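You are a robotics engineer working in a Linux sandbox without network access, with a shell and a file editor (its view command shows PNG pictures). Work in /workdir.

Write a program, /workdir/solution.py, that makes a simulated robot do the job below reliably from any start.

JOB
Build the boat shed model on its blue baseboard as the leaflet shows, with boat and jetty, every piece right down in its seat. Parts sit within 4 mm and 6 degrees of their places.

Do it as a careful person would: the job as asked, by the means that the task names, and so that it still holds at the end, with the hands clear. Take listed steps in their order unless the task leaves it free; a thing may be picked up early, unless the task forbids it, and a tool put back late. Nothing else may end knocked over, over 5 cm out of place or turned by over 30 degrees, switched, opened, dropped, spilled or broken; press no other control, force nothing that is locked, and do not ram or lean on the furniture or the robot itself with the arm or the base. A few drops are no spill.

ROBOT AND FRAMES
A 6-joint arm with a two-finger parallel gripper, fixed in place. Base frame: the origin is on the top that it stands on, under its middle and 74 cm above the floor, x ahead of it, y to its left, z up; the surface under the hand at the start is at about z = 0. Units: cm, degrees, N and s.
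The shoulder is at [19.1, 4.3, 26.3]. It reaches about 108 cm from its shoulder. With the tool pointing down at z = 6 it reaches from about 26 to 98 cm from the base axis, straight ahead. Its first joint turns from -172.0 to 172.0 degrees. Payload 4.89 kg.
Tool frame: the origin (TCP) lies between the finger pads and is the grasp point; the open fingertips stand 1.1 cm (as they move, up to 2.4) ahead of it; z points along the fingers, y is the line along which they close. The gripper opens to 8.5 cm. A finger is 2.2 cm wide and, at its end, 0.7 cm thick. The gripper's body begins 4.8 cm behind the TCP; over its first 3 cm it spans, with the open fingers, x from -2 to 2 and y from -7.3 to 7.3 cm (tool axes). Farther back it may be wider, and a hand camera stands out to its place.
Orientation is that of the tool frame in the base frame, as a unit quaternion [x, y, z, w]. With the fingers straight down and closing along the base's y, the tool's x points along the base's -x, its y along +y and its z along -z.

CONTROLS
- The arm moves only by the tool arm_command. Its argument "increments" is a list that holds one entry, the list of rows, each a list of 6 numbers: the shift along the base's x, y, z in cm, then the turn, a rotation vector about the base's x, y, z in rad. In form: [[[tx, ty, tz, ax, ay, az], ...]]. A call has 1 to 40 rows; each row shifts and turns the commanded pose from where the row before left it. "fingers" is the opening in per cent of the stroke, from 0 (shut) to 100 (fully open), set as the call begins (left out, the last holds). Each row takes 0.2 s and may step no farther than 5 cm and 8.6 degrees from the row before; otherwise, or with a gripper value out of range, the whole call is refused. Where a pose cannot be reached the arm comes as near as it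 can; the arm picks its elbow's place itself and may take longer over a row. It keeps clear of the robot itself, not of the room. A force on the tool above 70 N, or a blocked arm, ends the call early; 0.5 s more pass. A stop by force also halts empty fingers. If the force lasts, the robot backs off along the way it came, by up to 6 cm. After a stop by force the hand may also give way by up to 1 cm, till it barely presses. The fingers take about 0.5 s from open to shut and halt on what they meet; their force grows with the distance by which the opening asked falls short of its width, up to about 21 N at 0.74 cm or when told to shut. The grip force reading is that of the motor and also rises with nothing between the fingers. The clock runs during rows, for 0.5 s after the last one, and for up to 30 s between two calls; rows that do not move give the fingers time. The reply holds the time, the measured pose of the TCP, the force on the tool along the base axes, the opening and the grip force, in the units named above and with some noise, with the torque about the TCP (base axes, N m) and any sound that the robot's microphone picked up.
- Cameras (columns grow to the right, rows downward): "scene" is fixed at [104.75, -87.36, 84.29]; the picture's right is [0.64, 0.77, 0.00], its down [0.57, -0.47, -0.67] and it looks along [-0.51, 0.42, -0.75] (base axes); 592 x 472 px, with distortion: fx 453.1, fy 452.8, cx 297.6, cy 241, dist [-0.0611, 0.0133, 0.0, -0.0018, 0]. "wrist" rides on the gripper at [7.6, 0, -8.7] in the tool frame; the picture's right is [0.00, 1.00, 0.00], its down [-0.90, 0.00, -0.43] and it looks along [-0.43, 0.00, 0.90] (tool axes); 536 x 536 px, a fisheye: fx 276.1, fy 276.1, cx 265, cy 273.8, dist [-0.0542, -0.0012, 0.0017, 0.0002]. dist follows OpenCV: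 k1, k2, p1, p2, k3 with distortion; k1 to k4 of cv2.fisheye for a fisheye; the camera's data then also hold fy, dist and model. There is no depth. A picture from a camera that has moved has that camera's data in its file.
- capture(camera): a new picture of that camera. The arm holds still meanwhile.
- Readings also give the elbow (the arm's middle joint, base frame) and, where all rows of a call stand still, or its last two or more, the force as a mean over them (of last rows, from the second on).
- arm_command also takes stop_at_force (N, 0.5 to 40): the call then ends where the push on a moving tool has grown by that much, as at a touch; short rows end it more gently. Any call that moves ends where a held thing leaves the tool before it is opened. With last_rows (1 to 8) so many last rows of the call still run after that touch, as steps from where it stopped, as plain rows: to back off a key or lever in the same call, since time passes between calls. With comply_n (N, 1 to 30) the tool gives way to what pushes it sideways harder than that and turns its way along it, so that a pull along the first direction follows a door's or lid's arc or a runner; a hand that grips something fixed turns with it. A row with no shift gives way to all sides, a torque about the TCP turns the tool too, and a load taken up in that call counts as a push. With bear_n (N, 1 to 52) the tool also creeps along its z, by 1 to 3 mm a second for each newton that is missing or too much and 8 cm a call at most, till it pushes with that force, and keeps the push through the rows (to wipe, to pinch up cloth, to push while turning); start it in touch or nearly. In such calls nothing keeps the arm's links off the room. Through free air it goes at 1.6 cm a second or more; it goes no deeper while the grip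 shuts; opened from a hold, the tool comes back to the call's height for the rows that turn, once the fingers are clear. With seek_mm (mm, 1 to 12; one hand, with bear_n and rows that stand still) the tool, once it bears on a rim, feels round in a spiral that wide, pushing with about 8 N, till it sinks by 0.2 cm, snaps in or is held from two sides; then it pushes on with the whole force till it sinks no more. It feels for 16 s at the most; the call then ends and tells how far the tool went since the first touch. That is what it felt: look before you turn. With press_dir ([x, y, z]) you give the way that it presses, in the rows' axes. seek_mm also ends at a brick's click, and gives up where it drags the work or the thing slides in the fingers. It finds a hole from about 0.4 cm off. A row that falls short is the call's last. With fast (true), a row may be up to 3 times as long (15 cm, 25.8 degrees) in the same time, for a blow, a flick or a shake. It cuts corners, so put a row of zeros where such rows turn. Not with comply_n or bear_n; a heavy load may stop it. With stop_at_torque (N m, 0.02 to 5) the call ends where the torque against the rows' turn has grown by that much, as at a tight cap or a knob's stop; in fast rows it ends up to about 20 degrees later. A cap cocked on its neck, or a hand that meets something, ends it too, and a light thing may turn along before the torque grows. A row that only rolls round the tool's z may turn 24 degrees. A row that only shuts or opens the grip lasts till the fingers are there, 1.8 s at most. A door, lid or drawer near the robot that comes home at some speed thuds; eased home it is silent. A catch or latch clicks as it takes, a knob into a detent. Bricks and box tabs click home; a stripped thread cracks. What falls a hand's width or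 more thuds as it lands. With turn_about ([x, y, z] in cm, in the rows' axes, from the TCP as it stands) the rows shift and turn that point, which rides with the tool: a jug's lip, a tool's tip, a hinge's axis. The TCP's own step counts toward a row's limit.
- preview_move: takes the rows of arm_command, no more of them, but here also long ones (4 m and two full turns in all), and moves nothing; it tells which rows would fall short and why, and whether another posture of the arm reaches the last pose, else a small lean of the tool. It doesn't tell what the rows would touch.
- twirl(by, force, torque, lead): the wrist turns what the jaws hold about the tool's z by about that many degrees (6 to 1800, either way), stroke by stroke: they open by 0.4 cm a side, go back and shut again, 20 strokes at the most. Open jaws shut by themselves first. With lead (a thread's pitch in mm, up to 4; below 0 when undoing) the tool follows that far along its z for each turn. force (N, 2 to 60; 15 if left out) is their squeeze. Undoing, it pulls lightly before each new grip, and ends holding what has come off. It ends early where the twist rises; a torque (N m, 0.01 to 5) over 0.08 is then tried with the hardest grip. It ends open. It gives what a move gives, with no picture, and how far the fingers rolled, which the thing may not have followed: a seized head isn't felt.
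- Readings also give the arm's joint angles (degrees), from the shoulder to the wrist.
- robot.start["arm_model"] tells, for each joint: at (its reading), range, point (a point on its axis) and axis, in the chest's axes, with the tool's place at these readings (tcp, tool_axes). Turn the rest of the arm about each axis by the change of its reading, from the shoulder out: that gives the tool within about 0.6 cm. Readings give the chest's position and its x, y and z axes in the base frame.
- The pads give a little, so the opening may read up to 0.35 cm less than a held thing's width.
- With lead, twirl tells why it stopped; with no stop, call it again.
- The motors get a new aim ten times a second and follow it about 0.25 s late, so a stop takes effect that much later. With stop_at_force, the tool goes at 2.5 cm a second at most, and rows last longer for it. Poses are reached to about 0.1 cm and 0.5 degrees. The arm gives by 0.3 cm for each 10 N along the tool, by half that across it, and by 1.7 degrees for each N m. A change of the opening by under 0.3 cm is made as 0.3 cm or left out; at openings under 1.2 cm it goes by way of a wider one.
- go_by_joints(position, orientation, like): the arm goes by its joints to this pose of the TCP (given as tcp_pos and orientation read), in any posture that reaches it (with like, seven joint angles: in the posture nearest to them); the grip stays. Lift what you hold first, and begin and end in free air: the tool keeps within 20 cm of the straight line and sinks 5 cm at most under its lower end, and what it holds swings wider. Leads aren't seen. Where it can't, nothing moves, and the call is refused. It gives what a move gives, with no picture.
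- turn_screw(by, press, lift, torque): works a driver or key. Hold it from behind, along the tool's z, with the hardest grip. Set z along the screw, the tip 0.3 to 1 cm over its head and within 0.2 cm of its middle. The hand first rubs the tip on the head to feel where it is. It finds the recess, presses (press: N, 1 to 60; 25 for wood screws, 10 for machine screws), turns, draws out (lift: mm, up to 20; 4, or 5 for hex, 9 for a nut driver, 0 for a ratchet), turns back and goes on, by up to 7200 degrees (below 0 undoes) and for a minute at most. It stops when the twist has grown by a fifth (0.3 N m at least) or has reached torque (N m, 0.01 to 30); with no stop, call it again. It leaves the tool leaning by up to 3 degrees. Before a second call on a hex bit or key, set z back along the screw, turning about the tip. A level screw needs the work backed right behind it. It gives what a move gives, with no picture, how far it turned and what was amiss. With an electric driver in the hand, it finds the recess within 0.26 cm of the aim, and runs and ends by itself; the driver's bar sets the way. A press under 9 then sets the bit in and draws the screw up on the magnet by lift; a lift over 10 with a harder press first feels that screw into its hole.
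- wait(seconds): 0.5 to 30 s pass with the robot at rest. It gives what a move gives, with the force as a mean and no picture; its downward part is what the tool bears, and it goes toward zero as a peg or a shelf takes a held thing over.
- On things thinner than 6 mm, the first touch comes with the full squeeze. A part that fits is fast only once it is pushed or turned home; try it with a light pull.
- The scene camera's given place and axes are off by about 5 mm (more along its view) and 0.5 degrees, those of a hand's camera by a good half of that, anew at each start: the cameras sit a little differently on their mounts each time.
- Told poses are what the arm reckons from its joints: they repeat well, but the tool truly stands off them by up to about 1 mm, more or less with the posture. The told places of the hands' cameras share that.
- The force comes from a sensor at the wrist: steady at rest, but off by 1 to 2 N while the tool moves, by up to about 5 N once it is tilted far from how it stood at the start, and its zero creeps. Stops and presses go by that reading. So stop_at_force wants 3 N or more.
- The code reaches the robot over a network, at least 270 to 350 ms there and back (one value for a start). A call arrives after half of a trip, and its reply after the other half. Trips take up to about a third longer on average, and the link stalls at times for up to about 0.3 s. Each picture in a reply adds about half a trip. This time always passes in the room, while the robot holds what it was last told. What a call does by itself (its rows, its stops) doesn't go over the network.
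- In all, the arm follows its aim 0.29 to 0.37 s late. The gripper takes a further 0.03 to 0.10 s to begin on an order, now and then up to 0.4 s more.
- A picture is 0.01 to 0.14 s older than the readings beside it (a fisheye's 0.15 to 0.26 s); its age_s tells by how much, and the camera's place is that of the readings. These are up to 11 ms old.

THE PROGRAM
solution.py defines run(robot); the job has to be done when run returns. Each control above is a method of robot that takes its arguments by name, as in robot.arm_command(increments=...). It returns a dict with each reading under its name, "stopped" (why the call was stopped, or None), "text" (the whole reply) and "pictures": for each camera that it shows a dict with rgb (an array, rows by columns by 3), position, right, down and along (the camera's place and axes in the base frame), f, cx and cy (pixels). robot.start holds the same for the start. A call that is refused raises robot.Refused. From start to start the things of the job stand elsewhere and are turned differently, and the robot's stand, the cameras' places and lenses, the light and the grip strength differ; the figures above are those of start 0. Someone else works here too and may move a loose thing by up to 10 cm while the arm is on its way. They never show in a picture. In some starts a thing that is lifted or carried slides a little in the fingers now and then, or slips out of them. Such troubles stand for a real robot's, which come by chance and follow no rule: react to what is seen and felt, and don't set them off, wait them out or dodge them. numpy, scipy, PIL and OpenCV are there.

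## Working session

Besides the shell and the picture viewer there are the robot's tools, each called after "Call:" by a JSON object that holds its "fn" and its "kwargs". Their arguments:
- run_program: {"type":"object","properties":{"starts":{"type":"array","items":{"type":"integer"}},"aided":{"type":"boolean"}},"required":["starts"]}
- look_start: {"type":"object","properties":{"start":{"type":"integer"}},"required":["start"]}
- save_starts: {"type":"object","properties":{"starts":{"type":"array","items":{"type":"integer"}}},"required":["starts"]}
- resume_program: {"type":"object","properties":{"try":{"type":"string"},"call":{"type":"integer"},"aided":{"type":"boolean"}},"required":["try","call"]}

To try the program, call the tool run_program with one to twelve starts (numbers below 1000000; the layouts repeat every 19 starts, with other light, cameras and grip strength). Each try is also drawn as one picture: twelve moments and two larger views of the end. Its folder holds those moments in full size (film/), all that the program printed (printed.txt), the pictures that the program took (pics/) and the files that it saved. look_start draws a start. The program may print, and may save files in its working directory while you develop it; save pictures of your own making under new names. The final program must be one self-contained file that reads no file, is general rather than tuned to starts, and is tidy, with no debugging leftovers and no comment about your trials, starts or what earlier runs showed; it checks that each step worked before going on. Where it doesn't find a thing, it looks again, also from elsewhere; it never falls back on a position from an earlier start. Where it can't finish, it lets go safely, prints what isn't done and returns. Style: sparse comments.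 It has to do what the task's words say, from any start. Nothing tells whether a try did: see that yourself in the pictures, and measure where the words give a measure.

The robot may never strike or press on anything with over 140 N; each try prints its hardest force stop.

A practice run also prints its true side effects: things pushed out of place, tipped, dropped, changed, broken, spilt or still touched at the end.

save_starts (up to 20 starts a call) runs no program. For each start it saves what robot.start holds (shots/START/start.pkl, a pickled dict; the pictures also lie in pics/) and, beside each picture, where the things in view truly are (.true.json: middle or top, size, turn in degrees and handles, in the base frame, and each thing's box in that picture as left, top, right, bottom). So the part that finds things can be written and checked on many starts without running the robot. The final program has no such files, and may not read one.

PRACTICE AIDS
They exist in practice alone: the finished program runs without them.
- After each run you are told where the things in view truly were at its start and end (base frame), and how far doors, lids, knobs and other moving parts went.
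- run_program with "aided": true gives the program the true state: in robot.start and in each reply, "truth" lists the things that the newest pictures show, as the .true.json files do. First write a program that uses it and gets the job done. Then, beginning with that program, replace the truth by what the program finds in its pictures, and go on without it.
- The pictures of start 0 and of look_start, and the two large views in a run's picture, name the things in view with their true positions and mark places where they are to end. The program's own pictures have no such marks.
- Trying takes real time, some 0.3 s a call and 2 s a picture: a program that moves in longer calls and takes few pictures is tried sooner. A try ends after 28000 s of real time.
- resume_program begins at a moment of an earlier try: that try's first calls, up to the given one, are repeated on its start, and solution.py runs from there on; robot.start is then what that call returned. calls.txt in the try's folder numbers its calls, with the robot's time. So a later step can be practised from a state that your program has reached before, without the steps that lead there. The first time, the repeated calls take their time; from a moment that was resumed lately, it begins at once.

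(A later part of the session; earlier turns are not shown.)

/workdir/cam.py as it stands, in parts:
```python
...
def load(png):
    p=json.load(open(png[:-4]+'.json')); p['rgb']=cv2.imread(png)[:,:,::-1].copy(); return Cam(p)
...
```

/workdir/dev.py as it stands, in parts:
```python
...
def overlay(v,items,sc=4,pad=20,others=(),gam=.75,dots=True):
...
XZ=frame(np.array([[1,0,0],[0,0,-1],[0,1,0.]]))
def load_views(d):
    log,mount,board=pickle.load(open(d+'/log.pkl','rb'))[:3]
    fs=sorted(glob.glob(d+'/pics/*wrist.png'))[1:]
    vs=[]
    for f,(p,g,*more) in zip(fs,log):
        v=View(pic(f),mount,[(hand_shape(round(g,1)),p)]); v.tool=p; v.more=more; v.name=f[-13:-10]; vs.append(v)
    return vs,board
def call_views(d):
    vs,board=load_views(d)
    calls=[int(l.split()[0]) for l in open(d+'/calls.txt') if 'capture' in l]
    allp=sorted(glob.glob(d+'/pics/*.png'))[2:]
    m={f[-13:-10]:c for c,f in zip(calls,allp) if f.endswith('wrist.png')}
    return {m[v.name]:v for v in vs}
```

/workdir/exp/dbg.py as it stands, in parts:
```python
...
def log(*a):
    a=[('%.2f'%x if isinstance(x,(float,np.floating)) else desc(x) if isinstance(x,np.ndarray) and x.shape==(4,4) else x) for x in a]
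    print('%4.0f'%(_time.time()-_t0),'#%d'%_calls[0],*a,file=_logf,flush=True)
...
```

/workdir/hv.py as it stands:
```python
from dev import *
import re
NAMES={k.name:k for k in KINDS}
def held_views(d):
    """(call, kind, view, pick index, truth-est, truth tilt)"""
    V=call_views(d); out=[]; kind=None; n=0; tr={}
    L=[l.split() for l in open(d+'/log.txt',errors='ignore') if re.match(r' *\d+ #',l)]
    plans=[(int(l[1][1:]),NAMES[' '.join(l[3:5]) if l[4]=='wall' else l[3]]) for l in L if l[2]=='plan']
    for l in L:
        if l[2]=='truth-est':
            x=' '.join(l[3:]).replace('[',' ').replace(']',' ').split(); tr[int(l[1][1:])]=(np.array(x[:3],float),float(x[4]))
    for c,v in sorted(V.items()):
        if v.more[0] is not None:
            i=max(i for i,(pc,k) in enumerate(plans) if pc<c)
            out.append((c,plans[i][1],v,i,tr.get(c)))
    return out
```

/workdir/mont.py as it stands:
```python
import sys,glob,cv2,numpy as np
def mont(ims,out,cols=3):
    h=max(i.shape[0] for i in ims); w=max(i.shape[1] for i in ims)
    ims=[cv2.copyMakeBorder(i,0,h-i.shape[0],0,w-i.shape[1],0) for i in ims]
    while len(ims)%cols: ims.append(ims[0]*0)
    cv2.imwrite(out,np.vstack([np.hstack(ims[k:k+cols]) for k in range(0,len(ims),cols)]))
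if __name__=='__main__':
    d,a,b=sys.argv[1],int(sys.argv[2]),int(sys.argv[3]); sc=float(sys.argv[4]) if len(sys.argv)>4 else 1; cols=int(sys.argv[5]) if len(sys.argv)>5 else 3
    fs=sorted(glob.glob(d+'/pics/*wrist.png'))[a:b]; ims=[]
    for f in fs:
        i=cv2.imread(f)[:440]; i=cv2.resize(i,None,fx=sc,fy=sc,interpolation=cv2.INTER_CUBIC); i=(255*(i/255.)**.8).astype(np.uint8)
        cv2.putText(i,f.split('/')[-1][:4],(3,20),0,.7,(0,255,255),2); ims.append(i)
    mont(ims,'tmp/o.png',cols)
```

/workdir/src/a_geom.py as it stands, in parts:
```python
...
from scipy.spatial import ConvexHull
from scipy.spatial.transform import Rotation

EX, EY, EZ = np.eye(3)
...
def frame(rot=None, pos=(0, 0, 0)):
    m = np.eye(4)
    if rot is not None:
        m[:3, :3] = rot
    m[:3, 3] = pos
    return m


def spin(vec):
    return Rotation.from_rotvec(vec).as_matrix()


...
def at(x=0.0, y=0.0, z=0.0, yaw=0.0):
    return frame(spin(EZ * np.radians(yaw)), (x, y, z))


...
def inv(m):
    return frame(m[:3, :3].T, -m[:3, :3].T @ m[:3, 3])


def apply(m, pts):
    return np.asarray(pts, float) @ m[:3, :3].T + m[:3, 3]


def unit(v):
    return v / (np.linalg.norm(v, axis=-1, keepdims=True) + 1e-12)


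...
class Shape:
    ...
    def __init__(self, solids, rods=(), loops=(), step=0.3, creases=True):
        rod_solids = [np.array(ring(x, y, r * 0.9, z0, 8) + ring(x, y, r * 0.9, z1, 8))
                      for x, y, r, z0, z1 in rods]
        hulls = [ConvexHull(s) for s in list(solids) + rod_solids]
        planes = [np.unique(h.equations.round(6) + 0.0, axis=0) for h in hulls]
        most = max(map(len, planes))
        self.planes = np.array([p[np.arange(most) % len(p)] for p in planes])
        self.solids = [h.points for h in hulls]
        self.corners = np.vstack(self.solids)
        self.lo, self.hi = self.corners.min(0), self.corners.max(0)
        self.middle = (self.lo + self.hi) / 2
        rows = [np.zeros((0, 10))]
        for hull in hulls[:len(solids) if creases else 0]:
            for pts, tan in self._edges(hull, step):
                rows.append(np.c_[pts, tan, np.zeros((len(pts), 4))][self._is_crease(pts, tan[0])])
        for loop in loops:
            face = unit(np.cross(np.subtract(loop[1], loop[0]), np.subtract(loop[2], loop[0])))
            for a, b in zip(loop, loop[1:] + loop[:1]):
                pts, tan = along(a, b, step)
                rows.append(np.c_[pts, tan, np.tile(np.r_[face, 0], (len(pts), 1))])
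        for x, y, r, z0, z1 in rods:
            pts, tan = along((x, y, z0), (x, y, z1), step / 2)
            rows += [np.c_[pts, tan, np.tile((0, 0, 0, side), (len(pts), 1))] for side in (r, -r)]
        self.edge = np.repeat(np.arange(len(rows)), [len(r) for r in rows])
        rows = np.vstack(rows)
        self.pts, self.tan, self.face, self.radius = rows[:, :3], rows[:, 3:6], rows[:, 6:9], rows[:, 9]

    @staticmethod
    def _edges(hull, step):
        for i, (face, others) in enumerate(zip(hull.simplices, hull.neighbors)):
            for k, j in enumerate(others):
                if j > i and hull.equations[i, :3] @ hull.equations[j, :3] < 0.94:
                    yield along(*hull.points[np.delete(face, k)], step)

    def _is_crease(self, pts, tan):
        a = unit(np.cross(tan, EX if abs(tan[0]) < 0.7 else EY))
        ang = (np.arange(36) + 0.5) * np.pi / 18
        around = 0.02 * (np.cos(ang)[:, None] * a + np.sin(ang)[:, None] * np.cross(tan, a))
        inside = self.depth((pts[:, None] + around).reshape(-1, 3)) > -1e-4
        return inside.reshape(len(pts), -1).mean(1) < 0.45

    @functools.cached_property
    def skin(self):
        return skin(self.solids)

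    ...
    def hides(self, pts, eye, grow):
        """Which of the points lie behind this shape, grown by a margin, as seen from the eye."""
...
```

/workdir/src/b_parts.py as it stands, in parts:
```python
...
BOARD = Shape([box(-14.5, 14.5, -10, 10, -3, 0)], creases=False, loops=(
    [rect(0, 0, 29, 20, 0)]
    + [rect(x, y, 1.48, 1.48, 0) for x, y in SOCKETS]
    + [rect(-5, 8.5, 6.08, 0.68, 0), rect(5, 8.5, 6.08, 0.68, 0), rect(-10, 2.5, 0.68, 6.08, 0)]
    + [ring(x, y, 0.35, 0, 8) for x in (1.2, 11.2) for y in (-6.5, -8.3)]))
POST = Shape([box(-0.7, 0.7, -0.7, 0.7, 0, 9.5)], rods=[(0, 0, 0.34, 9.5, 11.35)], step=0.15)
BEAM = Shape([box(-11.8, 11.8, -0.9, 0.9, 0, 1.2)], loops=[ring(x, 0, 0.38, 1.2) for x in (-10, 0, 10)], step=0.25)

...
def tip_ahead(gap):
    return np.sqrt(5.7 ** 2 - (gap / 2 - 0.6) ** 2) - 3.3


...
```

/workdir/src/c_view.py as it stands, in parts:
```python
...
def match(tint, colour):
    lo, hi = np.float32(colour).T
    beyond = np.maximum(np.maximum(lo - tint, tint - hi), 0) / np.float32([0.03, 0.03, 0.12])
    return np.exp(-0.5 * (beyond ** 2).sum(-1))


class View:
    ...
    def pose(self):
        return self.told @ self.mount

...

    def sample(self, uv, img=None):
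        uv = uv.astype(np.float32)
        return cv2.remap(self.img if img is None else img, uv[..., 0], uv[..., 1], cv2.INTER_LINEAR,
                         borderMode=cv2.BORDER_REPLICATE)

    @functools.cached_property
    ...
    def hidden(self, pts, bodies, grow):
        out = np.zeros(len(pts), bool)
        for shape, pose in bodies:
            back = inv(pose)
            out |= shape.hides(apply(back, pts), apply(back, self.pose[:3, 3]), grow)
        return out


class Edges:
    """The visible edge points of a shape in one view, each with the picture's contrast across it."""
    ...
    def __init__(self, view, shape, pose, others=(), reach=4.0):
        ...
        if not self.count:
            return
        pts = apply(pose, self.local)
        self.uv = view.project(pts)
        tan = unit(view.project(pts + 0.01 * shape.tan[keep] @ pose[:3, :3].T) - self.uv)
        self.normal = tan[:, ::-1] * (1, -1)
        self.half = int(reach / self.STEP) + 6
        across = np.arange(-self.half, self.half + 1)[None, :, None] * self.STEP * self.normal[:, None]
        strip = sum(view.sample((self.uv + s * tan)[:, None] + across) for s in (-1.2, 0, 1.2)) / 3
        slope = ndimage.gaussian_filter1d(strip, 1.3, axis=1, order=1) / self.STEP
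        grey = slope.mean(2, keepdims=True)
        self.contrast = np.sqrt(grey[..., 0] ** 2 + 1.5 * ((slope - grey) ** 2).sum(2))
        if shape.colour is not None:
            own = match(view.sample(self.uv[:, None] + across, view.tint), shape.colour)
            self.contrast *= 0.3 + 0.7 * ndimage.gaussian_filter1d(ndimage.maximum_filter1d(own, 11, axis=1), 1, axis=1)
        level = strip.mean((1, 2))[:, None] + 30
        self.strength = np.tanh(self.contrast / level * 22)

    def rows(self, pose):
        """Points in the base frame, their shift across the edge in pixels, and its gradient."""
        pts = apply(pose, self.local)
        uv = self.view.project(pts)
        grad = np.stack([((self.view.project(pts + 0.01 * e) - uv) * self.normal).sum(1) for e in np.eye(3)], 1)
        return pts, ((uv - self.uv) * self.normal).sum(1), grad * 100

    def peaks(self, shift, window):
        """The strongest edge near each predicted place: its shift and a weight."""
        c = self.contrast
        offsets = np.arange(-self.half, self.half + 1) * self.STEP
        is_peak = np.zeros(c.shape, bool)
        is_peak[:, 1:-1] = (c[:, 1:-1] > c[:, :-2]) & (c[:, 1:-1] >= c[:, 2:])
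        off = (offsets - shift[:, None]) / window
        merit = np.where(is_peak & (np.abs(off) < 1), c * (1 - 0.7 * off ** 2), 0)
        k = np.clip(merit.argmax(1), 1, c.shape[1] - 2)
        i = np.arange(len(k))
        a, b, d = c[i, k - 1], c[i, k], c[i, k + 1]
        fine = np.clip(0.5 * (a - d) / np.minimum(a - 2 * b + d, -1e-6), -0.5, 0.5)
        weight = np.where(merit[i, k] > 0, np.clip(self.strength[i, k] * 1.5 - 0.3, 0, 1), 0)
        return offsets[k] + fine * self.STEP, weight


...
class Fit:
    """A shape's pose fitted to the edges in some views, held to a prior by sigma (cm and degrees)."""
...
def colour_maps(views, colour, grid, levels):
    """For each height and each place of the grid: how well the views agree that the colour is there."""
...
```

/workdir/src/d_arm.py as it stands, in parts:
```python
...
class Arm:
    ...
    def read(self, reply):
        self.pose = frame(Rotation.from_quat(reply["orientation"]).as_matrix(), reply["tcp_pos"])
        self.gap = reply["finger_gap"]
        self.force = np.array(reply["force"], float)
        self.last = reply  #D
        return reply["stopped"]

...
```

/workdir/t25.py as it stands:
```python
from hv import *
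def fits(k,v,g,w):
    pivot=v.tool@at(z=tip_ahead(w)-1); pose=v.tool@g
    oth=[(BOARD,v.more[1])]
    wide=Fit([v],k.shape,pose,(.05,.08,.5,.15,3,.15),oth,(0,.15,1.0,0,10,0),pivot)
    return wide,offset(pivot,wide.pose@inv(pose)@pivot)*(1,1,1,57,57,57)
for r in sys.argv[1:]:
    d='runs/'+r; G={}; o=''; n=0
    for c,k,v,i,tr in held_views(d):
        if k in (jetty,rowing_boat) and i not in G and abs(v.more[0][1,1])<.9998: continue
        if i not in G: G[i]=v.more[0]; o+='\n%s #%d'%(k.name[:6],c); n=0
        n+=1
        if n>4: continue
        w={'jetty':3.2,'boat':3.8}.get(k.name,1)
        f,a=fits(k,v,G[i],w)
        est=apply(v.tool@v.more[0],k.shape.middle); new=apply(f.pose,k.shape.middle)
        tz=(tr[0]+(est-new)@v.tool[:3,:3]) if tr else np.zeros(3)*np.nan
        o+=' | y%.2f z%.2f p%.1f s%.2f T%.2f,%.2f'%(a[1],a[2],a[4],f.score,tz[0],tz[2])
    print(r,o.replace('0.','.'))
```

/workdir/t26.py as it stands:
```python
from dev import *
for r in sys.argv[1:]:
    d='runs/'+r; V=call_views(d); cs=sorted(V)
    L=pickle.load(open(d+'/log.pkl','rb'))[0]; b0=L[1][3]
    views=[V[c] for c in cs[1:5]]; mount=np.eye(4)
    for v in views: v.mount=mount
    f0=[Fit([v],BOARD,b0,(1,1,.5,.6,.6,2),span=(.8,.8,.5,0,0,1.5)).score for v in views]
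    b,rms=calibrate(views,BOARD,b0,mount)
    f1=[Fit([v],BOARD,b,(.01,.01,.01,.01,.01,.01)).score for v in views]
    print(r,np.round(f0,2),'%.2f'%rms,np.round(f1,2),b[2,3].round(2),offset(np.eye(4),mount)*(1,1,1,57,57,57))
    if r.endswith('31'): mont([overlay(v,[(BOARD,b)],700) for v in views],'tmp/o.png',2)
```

```bash
cd /workdir && python3 - <<'E'
p='src/c_view.py'; s=open(p).read()
old=s[s.index("        strip = sum(view.sample((self.uv + s * tan)"):s.index("    def rows(self, pose):")]
new='''        strip = sum(view.sample((self.uv + s * tan)[:, None] + across, view.light) for s in (-1.2, 0, 1.2)) / 3
        slope = ndimage.gaussian_filter1d(strip, 1.3, axis=1, order=1) / self.STEP
        grey = slope.mean(2, keepdims=True)
        self.contrast = np.sqrt(grey[..., 0] ** 2 + 1.5 * ((slope - grey) ** 2).sum(2))
        light = ndimage.gaussian_filter1d(strip.mean(2), 3, axis=1) + 0.004
        self.merit = self.contrast * 116 / light ** 0.545
        if shape.colour is not None:
            own = match(view.sample(self.uv[:, None] + across, view.tint), shape.colour)
            self.merit *= 0.3 + 0.7 * ndimage.gaussian_filter1d(ndimage.maximum_filter1d(own, 11, axis=1), 1, axis=1)
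        self.strength = np.tanh(self.merit / (255 * (light ** 0.455).mean(1, keepdims=True) + 30) * 22)

'''
s=s.replace(old,new)
s=s.replace("merit = np.where(is_peak & (np.abs(off) < 1), c * (1 - 0.7 * off ** 2), 0)","merit = np.where(is_peak & (np.abs(off) < 1), self.merit * (1 - 0.7 * off ** 2), 0)")
s=s.replace('''    def sample(self, uv, img=None):
        uv = uv.astype(np.float32)
        return cv2.remap(self.img if img is None else img, uv[..., 0], uv[..., 1], cv2.INTER_LINEAR,
                         borderMode=cv2.BORDER_REPLICATE)
''','''    @staticmethod
    def sample(uv, img):
        uv = uv.astype(np.float32)
        return cv2.remap(img, uv[..., 0], uv[..., 1], cv2.INTER_LINEAR, borderMode=cv2.BORDER_REPLICATE)

    @functools.cached_property
    def light(self):
        """The picture in linear light, where blur leaves an edge in its place."""
        return (self.img / 255) ** 2.2
''')
open(p,'w').write(s)
E
sed -i 's/^def load_views(d):/def load_views(d,recal=True):/; s/^    return vs,board$/    if recal and len(log[0])>3 and os.path.exists(d+"\/log.txt"):\n        mount[:]=np.eye(4); calibrate(vs[1:5],BOARD,log[1][3],mount)\n    return vs,board/' dev.py
python3 t26.py 015_start31 015_start19 015_start21 015_start22 015_start28; python3 t25.py 015_start22 015_start20 | cut -c1-150
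```

```text
015_start31 [1. 1. 1. 1.] 0.13 [1. 1. 1. 1.] 3.03 [ 0.107 -0.187 -0.291  0.286 -0.15   0.137]
015_start19 [1. 1. 1. 1.] 0.12 [1. 1. 1. 1.] 3.0 [0.176 0.23  0.374 0.171 0.178 0.007]
015_start21 [1.   1.   1.   0.99] 0.13 [1. 1. 1. 1.] 3.05 [ 0.13  -0.038  0.048  0.032  0.022  0.055]
015_start22 [1. 1. 1. 1.] 0.13 [1. 1. 1. 1.] 3.09 [ 0.04   0.096  0.265 -0.161  0.23  -0.17 ]
015_start28 [1. 1. 1. 1.] 0.13 [1. 1. 1. 1.] 3.03 [ 0.136  0.077  0.342  0.19   0.21  -0.005]
015_start22 
jetty #73 | y.03 z-.06 p.5 s.81 T.12,.13
jetty #88 | y-.06 z.01 p.4 s.92 T.09,.17 | y-.00 z-.03 p.5 s.99 T.07,.16 | y-.01 z.01 p.4 s.76 T.07,.18
boat #109 | y.09 z.20 p-1.2 s.55 T.07,-.02 | y.11 z.19 p-1.2 s.56 T.01,-.07
boat #127 | y-.01 z.03 p-.0 s.95 T-.05,.15 | y-.00 z.05 p.2 s.97 T.00,.23 | y-.00 z.02 p.1 s.97 T-.07,.16 | y-.01 z.03 p.1 s.96 T-.05,.13
door w #152 | y.03 z.48 p-.2 s.89 T.05,.13 | y.07 z.48 p-.2 s.92 T.06,.16 | y.04 z.50 p-.2 s.93 T.05,.17
window #173 | y.03 z.30 p.1 s.66 T.01,.10 | y-.01 z.28 p.2 s.76 T.05,.14 | y-.00 z.27 p.2 s.77 T.04,.18 | y-.02 z.28 p.2 s.75 T.02,.20
window #287 | y.01 z-.05 p.1 s.72 T.06,.08 | y.03 z-.02 p.2 s.68 T.03,.10 | y.02 z-.05 p.1 s.74 T.04,.12
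post #308 | y-.03 z-.14 p-.0 s.87 T.04,-.00 | y-.02 z-.07 p-.1 s.70 T.14,-.04 | y.02 z-.13 p-.4 s.76 T.04,.06
post #329 | y-.04 z-.14 p-.3 s.92 T.06,-.06 | y.01 z-.12 p.6 s.77 T-.02,.01 | y-.04 z-.12 p.1 s.88 T.06,-.00
post #351 | y-.01 z-.15 p-.7 s.89 T-.02,.11 | y.01 z-.19 p-.7 s.95 T-.04,.07 | y.01 z-.18 p-.2 s.95 T.03,.11
015_start20 
jetty #69 | y-.09 z.30 p-.5 s.41 T-.02,-.23 | y-.10 z.36 p-.9 s.36 T-.00,-.22
jetty #87 | y.04 z.01 p.0 s.83 T.08,.04 | y.07 z-.01 p.1 s.84 T.03,.05 | y.08 z.02 p-.2 s.73 T.01,.06
boat #112 | y-.00 z.00 p-.2 s.92 T.04,.10 | y-.00 z.02 p-.2 s.96 T.07,.03 | y.01 z-.01 p-.2 s.95 T.07,-.00
door w #134 | y.06 z.03 p-.1 s.89 T-.07,-.03 | y.06 z.00 p-.1 s.91 T-.06,.05 | y.09 z-.00 p-.0 s.92 T-.09,.01 | y.07 z.01 p-.1 s.93 T-.13,-.03
window #238 | y.07 z-.02 p.0 s.79 T.01,.02 | y.07 z.00 p.1 s.81 T-.04,.04 | y.07 z-.02 p.2 s.82 T.03,.02
window #259 | y.14 z.02 p.2 s.74 T.10,-.03 | y.15 z-.01 p.3 s.70 T.04,-.01 | y.07 z.00 p.3 s.79 T.04,.03
post #283 | y.06 z.02 p-.2 s.93 T.03,-.15 | y.01 z.04 p-1.7 s.74 T.18,-.12 | y.05 z.07 p.2 s.83 T.08,-.19
post #304 | y.06 z-.05 p-.4 s.90 T-.02,-.06 | y.07 z-.05 p.8 s.78 T-.11,-.07 | y.07 z-.06 p.4 s.79 T.00,-.05
post #329 | y.06 z-.12 p-.5 s.91 T.00,.01 | y.09 z-.07 p-.7 s.93 T.03,-.03 | y.05 z-.07 p-.4 s.93 T-.01,-.03 | y.08 z-.08 p-.8 s.92 T-.01,-.03
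post #365 | y.05 z-.03 p.6 s.91 T-.07,-.16 | y.03 z.02 p.7 s.81 T.05,-.15 | y.04 z.01 p1.7 s.84 T-.01,-.18
post #386 | y.08 z-.13 p-.4 s.98 T.00,.03 | y.07 z-.08 p-.6 s.93 T.02,.01 | y.07 z-.11 p.2 s.95 T-.04,.00
post #407 | y.03 z-.05 p.6 s.84 T.11,-.05 | y.07 z-.13 p.3 s.92 T.03,-.05 | y.07 z-.12 p.7 s.92 T.02,-.03
beam #430 | y.08 z-.03 p-.2 s.95 T.04,-.00 | y.08 z-.01 p-.1 s.88 T.06,.05 | y.05 z.05 p-.3 s.78 T.03,-.03
beam #461 | y.08 z.07 p.2 s.78 T.05,.03 | y.06 z.06 p-.0 s.88 T.08,-.03 | y.06 z.05 p.2 s.69 T.06,.03
truss #486 | y.06 z.02 p-.1 s1.00 T-.08,.00 | y.07 z.01 p-.1 s1.00 T-.05,.07 | y.07 z.01 p-.1 s1.00 T-.10,.06
truss #513 | y.07 z.03 p-.1 s.98 T-.02,-.01 | y.07 z.00 p-.1 s1.00 T-.04,.07 | y.05 z.02 p.0 s1.00 T-.03,.07
truss #536 | y.04 z-.01 p.1 s.97 Tnan,nan | y.07 z-.00 p.1 s.98 Tnan,nan | y.06 z-.01 p.2 s1.00 Tnan,nan
purlin #559 | y.07 z-.18 p-.1 s.97 Tnan,nan | y.06 z-.05 p1.0 s.98 Tnan,nan | y.08 z-.07 p.7 s.89 Tnan,nan
purlin #603 | y.04 z-.11 p-.3 s.98 Tnan,nan | y.09 z.08 p-.0 s.89 Tnan,nan | y.06 z.04 p.9 s.88 Tnan,nan | y.09 z-.00 p1.6 s.96 Tnan,nan
purlin #645 | y.06 z-.14 p.3 s.86 Tnan,nan | y.10 z-.16 p.4 s.82 Tnan,nan | y.06 z.01 p.6 s.87 Tnan,nan
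```

```bash
cd /workdir && cat > t28.py <<'E'
from hv import *
d='runs/'+sys.argv[1]; want=list(map(int,sys.argv[2:])); ims=[]
for c,k,v,i,tr in held_views(d):
    if c in want:
        w={'jetty':3.2,'boat':3.8}.get(k.name,1)
        pivot=v.tool@at(z=tip_ahead(w)-1); pose=v.tool@v.more[0]; oth=[(BOARD,v.more[1])]
        f=Fit([v],k.shape,pose,(.05,.08,.5,.15,3,.15),oth,(0,.15,1.0,0,10,0),pivot)
        im=overlay(v,[(k.shape,f.pose)],640,12,oth); ims.append(im)
im=np.hstack([np.pad(i,((0,700-i.shape[0]),(0,4),(0,0))) for i in ims]); cv2.imwrite('tmp/o.png',im)
E
python3 t28.py 015_start20 87 238 283 286 461 603
```

```text
(no output)
```

View /workdir/tmp/o.png

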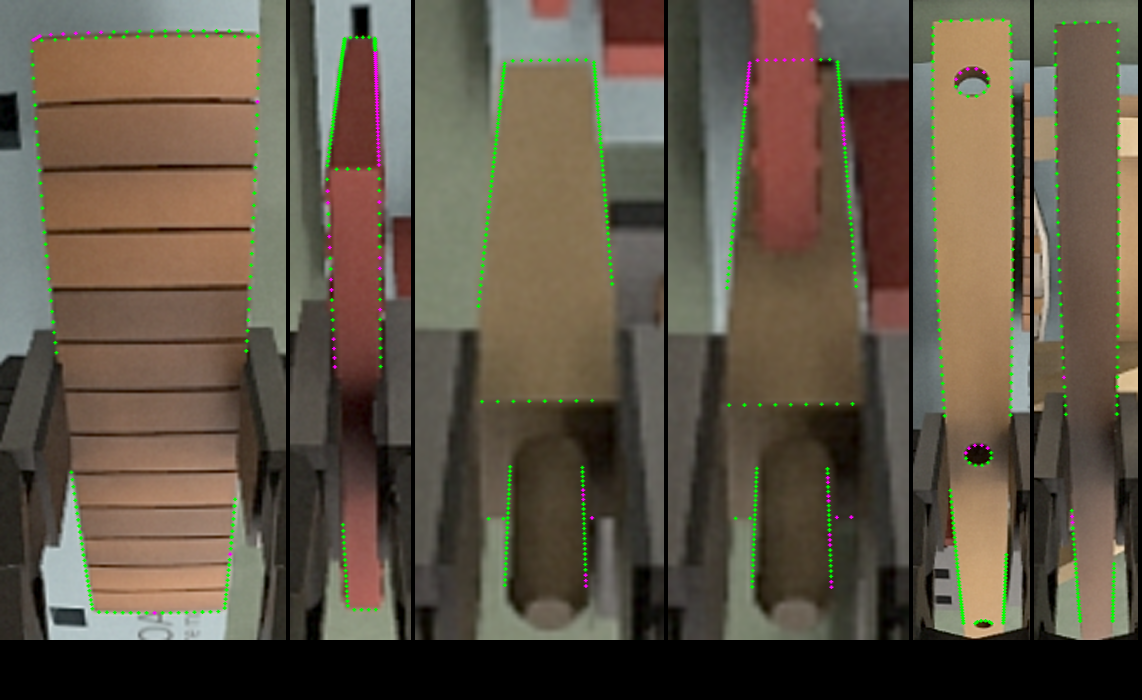

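```bash
cd /workdir && cat > t29.py <<'E'
from hv import *
from collections import defaultdict
acc=defaultdict(list)
for r in ('015_start19','015_start20','015_start35','015_start28'):
    seen=defaultdict(int)
    for c,k,v,i,tr in held_views('runs/'+r):
        seen[i]+=1
        if seen[i]>1 or abs(v.more[0][1,1])<.9998: continue
        w={'jetty':3.2,'boat':3.8}.get(k.name,1)
        pivot=v.tool@at(z=tip_ahead(w)-1); pose=v.tool@v.more[0]; oth=[(BOARD,v.more[1])]
        f=Fit([v],k.shape,pose,(.05,.08,.1,.15,.3,.15),oth,(0,.15,.4,0,0,0),pivot)
        e=Edges(v,k.shape,f.pose); fo,wt=e.peaks(np.zeros(e.count),2.5); _,_,g=e.rows(f.pose); g=g@f.pose[:3,:3]
        idx=[np.linalg.norm(k.shape.pts-p,axis=1).argmin() for p in e.local]
        for j,ff,ww,gg,p in zip(idx,fo,wt,g,e.local):
            if ww>.4:
                sg=np.where(p<0,-1,1); sg[2]=1
                if k is rowing_boat: sg[0]=1
                mid=k.shape.pts[k.shape.edge==k.shape.edge[j]].mean(0)
                key=tuple((mid*np.where(mid<0,-1,1)).round(1)) if k is not rowing_boat else tuple((mid*(1,np.sign(mid[1]),1)).round(1))
                acc[(k.name,key)].append(ff*gg/(gg@gg)*sg)
for key in sorted(acc):
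    a=np.array(acc[key]); m=np.median(a,0)
    if len(a)>=10 and np.linalg.norm(m)>.018: print(key[0],np.array(key[1]),len(a),m)
E
python3 t29.py
```

```text
beam [0.3 0.3 1.2] 16 [ 0.013  0.013 -0.001]
beam [0.4 0.1 1.2] 16 [ 0.022  0.006 -0.002]
beam [9.9 0.4 1.2] 10 [-0.006  0.021 -0.001]
window wall [4.1 0.3 4.8] 732 [ 0.001  0.02  -0.   ]
```

```bash
cd /workdir && sed -i 's/ring(x, 0, 0.38, 1.2)/ring(x, 0, 0.4, 1.2)/' src/a_geom.py && cat > t30.py <<'E'
from dev import *
GREEN=(-0.04,0.04),(-0.05,0.06),(-0.6,0.4)
ims=[]
for r in ('015_start19','015_start21','015_start22','015_start35'):
    V=call_views('runs/'+r); cs=sorted(V); views=[V[c] for c in cs[5:12]]
    step=.5; grid=np.stack(np.meshgrid(np.arange(-30,115,step),np.arange(-105,30,step)),-1)
    m=colour_maps(views,GREEN,grid,[0])[0]
    dist=ndimage.distance_transform_edt(m>.25)*step
    im=cv2.cvtColor((m*255).clip(0,255).astype(np.uint8),cv2.COLOR_GRAY2BGR); im[dist>6]=(0,200,0); im[dist>9]=(0,255,255)
    for rad in (40,60,80): cv2.circle(im,(int((19.1+30)/step),int((4.3+105)/step)),int(rad/step),(0,0,255),1)
    ims.append(cv2.resize(im[::-1],None,fx=2,fy=2,interpolation=cv2.INTER_NEAREST))
mont(ims,'tmp/o.png',2)
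E
python3 t30.py; python3 -c "
import pickle
for i in range(0,19,3):
    s=pickle.load(open('shots/%d/start.pkl'%i,'rb')); print(s['arm_model']['point'][0],s['chest position'])"
```

```text
[6.0, 0.0, 0.0] [-0.01, -0.0, 26.28]
[6.0, 0.0, 0.0] [0.02, -0.0, 26.31]
[6.0, 0.0, 0.0] [-0.0, -0.01, 26.31]
[6.0, 0.0, 0.0] [0.0, 0.01, 26.31]
[6.0, 0.0, 0.0] [0.01, 0.0, 26.3]
[6.0, 0.0, 0.0] [0.01, 0.01, 26.29]
[6.0, 0.0, 0.0] [-0.0, -0.0, 26.3]
```

View /workdir/tmp/o.png

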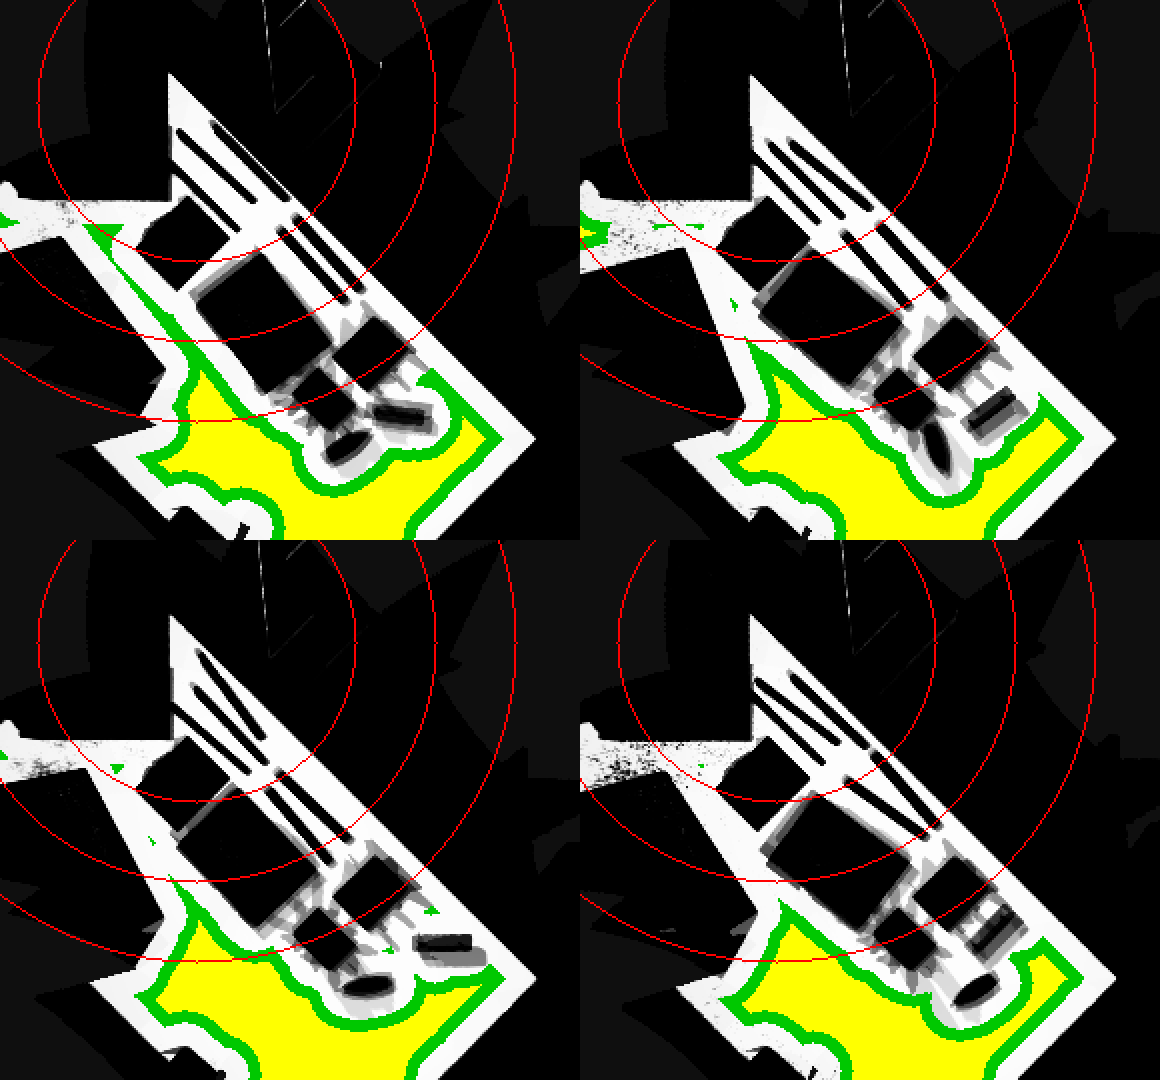

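```bash
cd /workdir && python3 - <<'E'
p='src/a_geom.py'; s=open(p).read()
s=s.replace('''        self.middle = (self.lo + self.hi) / 2
''','''        self.middle, self.size = (self.lo + self.hi) / 2, self.hi - self.lo
''')
open(p,'w').write(s)

p='src/c_view.py'; s=open(p).read()
s=s.replace('''        out = np.zeros(len(pts), bool)
        for shape, pose in bodies:
            back = inv(pose)
            out |= shape.hides(apply(back, pts), apply(back, self.pose[:3, 3]), grow)
        return out
''','''        eye, out = self.pose[:3, 3], np.zeros(len(pts), bool)
        rays = unit(pts - eye)
        for shape, pose in bodies:
            middle = apply(pose, shape.middle) - eye
            near = middle @ middle - (rays @ middle) ** 2 < (np.linalg.norm(shape.size) / 2 + 0.3) ** 2
            if near.any():
                back = inv(pose)
                out[near] |= shape.hides(apply(back, pts[near]), apply(back, eye), grow)
        return out

    def without(self, bodies):
        """The same view with these bodies blanked out."""
        other = copy.copy(self)
        other.blockers = self.blockers + bodies
        other.__dict__.pop("clear", None)
        return other
''')
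s+='''

def tumble(views, colour, pts, stances, area, top, count, step=0.3):
    """Poses at any slant that put the points into a patch of the colour. Half the search starts from the stances."""
    (x0, y0), (x1, y1) = area
    grid = np.stack(np.meshgrid(np.arange(x0, x1, step), np.arange(y0, y1, step)), -1)
    volume = np.pad(colour_maps(views, colour, grid, np.arange(0, top, step)).T, 1)
    origin, rng = np.array([x0, y0, 0]) - step, np.random.default_rng(0)
    seeds = np.argwhere(volume > 0.35) * step + origin
    if not len(seeds):
        return []
    middle, n = pts.mean(0), 20000
    pts = pts - middle
    rots = np.vstack([Rotation.random(n, rng).as_matrix(),
                      spin(np.outer(rng.uniform(0, 2 * np.pi, n), EZ)) @ rng.choice(stances, n)])
    places = rng.choice(seeds, 2 * n) - np.einsum("nij,nj->ni", rots, rng.choice(pts, 2 * n))

    def merit(rots, places, blur):
        cells = np.rint((pts @ rots.swapaxes(-1, -2) + places[..., None, :] - origin) / step).astype(int)
        flat = np.ravel_multi_index(tuple(np.moveaxis(cells, -1, 0)), volume.shape, "clip")
        return blurred[blur].ravel()[flat].mean(-1)

    blurred = {blur: ndimage.gaussian_filter(volume, blur / step) for blur in (0.6, 0.3, 0.15)}
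    best = np.argsort(-merit(rots, places, 0.6))[:200]
    rots, places, each = rots[best], places[best], np.arange(200)
    levers = np.linalg.norm(np.cross(pts[:, None], np.eye(3)), axis=2).max(0)
    for blur in np.repeat(list(blurred), 6):
        steps = rng.normal(size=(200, 40, 6)) * blur * rng.uniform(0, 2, (200, 40, 6)) ** 2
        steps[:, 0] = 0
        new_rots = rots[:, None] @ spin((steps[..., 3:] / levers).reshape(-1, 3)).reshape(200, 40, 3, 3)
        new_places = places[:, None] + steps[..., :3] @ rots.swapaxes(1, 2)
        merits = merit(new_rots, new_places, blur)
        best = merits.argmax(1)
        rots, places, merits = new_rots[each, best], new_places[each, best], merits[each, best]
    found, clouds = [], []
    for k in np.argsort(-merits):
        cloud = pts @ rots[k].T + places[k]
        if merits[k] > 0.15 and all(cdist(cloud, other).min(1).max() > 1.6 for other in clouds):
            found.append(frame(rots[k], places[k] - rots[k] @ middle))
            clouds.append(cloud)
            if len(found) <= count: log('  tumble', merits[k], found[-1])  #D
    return found[:count]
'''
open(p,'w').write(s)
p='src/a_geom.py'; s=open(p).read()
s=s.replace("from scipy.spatial.transform","from scipy.spatial.distance import cdist\nfrom scipy.spatial.transform")
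open(p,'w').write(s)
E
for r in 014_start13 014_start8 015_start22 015_start28 015_start35 015_start20; do echo $r; grep -a -A12 'DROP at' runs/$r/log.txt | grep -a '^ *[0-9]* #' | cut -c1-260 | grep -av 'cand\|Traceback' | head -7; done
```

```text
014_start13
 566 #296 DROP at [49.21 -70.41 14.06 | yaw 127.2 tilt -0.1 -0.0] [{'name': 'model post', 'centre': [52.6, -75.0, 6.2], 'size': [1.4, 1.4, 11.6], 'yaw': 135.0, 'tilt': 0, 'foot_top_z': [0.4, 12.0]}, {'name': 'model post', 'centre': [49.8, -72.6, 6.2], 'size': 
 569 #299 DROPVIEW [([52.6, -75.0, 6.2], 135.0, 0, [0.4, 12.0]), ([49.8, -72.6, 6.2], 135.0, 13, [0.4, 12.0]), ([32.5, -56.3, 6.8], 132.0, 0, [1.0, 12.6]), ([56.0, -71.6, 6.2], 135.0, 0, [0.4, 12.0]), ([25.8, -48.9, 6.8], 132.0, 0, [1.0, 12.6]), ([39.1, -63.8,
 573 #302 DROPVIEW [([52.6, -75.0, 6.2], 135.0, 0, [0.4, 12.0]), ([49.8, -72.6, 6.2], 135.0, 13, [0.4, 12.0]), ([32.5, -56.3, 6.8], 132.0, 0, [1.0, 12.6]), ([56.0, -71.6, 6.2], 135.0, 0, [0.4, 12.0]), ([25.8, -48.9, 6.8], 132.0, 0, [1.0, 12.6]), ([39.1, -63.8,
 578 #305 DROPVIEW [([52.6, -75.0, 6.2], 135.0, 0, [0.4, 12.0]), ([49.8, -72.6, 6.2], 135.0, 13, [0.4, 12.0]), ([32.5, -56.3, 6.8], 132.0, 0, [1.0, 12.6]), ([56.0, -71.6, 6.2], 135.0, 0, [0.4, 12.0]), ([39.1, -63.8, 6.8], 132.0, 0, [1.0, 12.6])]
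014_start8
 528 #267 DROP at [55.89 -71.66 11.97 | yaw 135.0 tilt -0.1 0.1] [{'name': 'model post', 'centre': [52.6, -75.0, 6.2], 'size': [1.4, 1.4, 11.6], 'yaw': 135.0, 'tilt': 0, 'foot_top_z': [0.4, 12.0]}, {'name': 'model post', 'centre': [43.8, -54.9, 6.8], 'size': [
 531 #270 DROPVIEW [([52.6, -75.0, 6.2], 135.0, 0, [0.4, 12.0]), ([43.8, -54.9, 6.8], 40.0, 0, [1.0, 12.6]), ([28.1, -55.1, 6.8], 130.0, 0, [1.0, 12.6]), ([55.9, -71.6, 6.2], 136.0, 0, [0.4, 12.0]), ([21.6, -47.5, 6.8], 130.0, 0, [1.0, 12.6]), ([34.6, -62.7, 6
 537 #273 DROPVIEW [([52.6, -75.0, 6.2], 135.0, 0, [0.4, 12.0]), ([43.8, -54.9, 6.8], 40.0, 0, [1.0, 12.6]), ([28.1, -55.1, 6.8], 130.0, 0, [1.0, 12.6]), ([55.9, -71.6, 6.2], 136.0, 0, [0.4, 12.0]), ([21.6, -47.5, 6.8], 130.0, 0, [1.0, 12.6]), ([34.6, -62.7, 6
 543 #276 DROPVIEW [([52.6, -75.0, 6.2], 135.0, 0, [0.4, 12.0]), ([43.8, -54.9, 6.8], 40.0, 0, [1.0, 12.6]), ([28.1, -55.1, 6.8], 130.0, 0, [1.0, 12.6]), ([55.9, -71.6, 6.2], 136.0, 0, [0.4, 12.0]), ([21.6, -47.5, 6.8], 130.0, 0, [1.0, 12.6]), ([34.6, -62.7, 6
015_start22
 904 #373 DROP at [46.30 -65.41 14.23 | yaw 102.5 tilt 0.1 0.2] home [49.25 -71.66 0.40 | yaw 43.0 tilt 0.0 0.0]
 919 #379   in rack [-0.35 1.37 -0.37 | yaw 11.7 tilt 14.3 12.5] 0.39 269 0.38
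 931 #382   in rack [-0.56 -0.00 0.29 | yaw 3.4 tilt 14.0 20.6] 0.25 539 0.27
 932 #382 NOT FOUND [([52.6, -75.0, 6.2], 135.0, 0, [0.4, 12.0]), ([47.5, -67.9, 7.6], 116.0, 0, [1.8, 13.4]), ([56.0, -71.6, 6.2], 135.0, 0, [0.4, 12.0])]
015_start28
1124 #486 DROP at [39.01 -60.44 14.24 | yaw 138.1 tilt -0.1 0.0] home [52.63 -68.34 0.40 | yaw 42.4 tilt 0.0 0.0]
1137 #492   in rack [0.29 0.06 0.10 | yaw 13.7 tilt -12.2 0.1] 0.30 487 0.13
1148 #495   in rack [0.26 1.20 0.29 | yaw 2.4 tilt -14.8 -15.3] 0.33 648 0.17
1148 #495 NOT FOUND [([29.8, -56.6, 6.8], 143.0, 0, [1.0, 12.6]), ([41.6, -66.2, 3.5], 143.0, 80, [1.8, 5.3]), ([37.8, -62.6, 6.8], 143.0, 0, [1.0, 12.6])]
015_start35
 613 #310 DROP at [52.13 -66.85 14.15 | yaw 64.1 tilt -0.2 0.0] home [56.00 -71.67 0.40 | yaw 45.1 tilt 0.0 0.0]
 624 #316   in rack [0.24 0.57 0.21 | yaw -2.8 tilt 1.0 7.5] 0.43 492 0.71
 635 #319   in rack [0.10 -0.25 -0.09 | yaw 0.4 tilt -6.1 13.6] 0.37 468 0.41
 635 #319 NOT FOUND [([52.6, -75.0, 6.2], 135.0, 0, [0.4, 12.0]), ([54.3, -69.9, 7.6], 142.0, 0, [1.8, 13.4])]
015_start20
1603 #581 DROP at [25.49 -16.77 2.98 | yaw 140.8 tilt -0.2 -0.2] home [25.54 -16.77 0.00 | yaw 141.1 tilt 0.0 0.0]
1632 #589 found purlin [25.57 -16.78 0.05 | yaw 140.3 tilt 0.1 0.0] 0.96
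1632 #589 REGAINED [25.57 -16.78 0.00 | yaw 140.3 tilt 0.0 0.0] []
1633 #590 plan purlin ((-2.6, 0, 0.35), 0, 180, 0, 0.0, 0.0) 3.40 True
1642 #593 refit purlin [0.02 -0.01 0.02 | yaw -0.0 tilt -0.0 0.0] 1.00 211 [1. 1. 1. 1. 1. 1.] 1.00
1648 #596 refit purlin [-0.02 0.03 0.00 | yaw -0.1 tilt -0.0 0.0] 1.00 201 [1. 1. 1. 1. 1. 1.] 1.00
1656 #599 gripped 1.19 [-0.9  0.1  1. ] [-0.09 -0.03 0.01 | yaw -0.1 tilt -0.1 -0.2]
```

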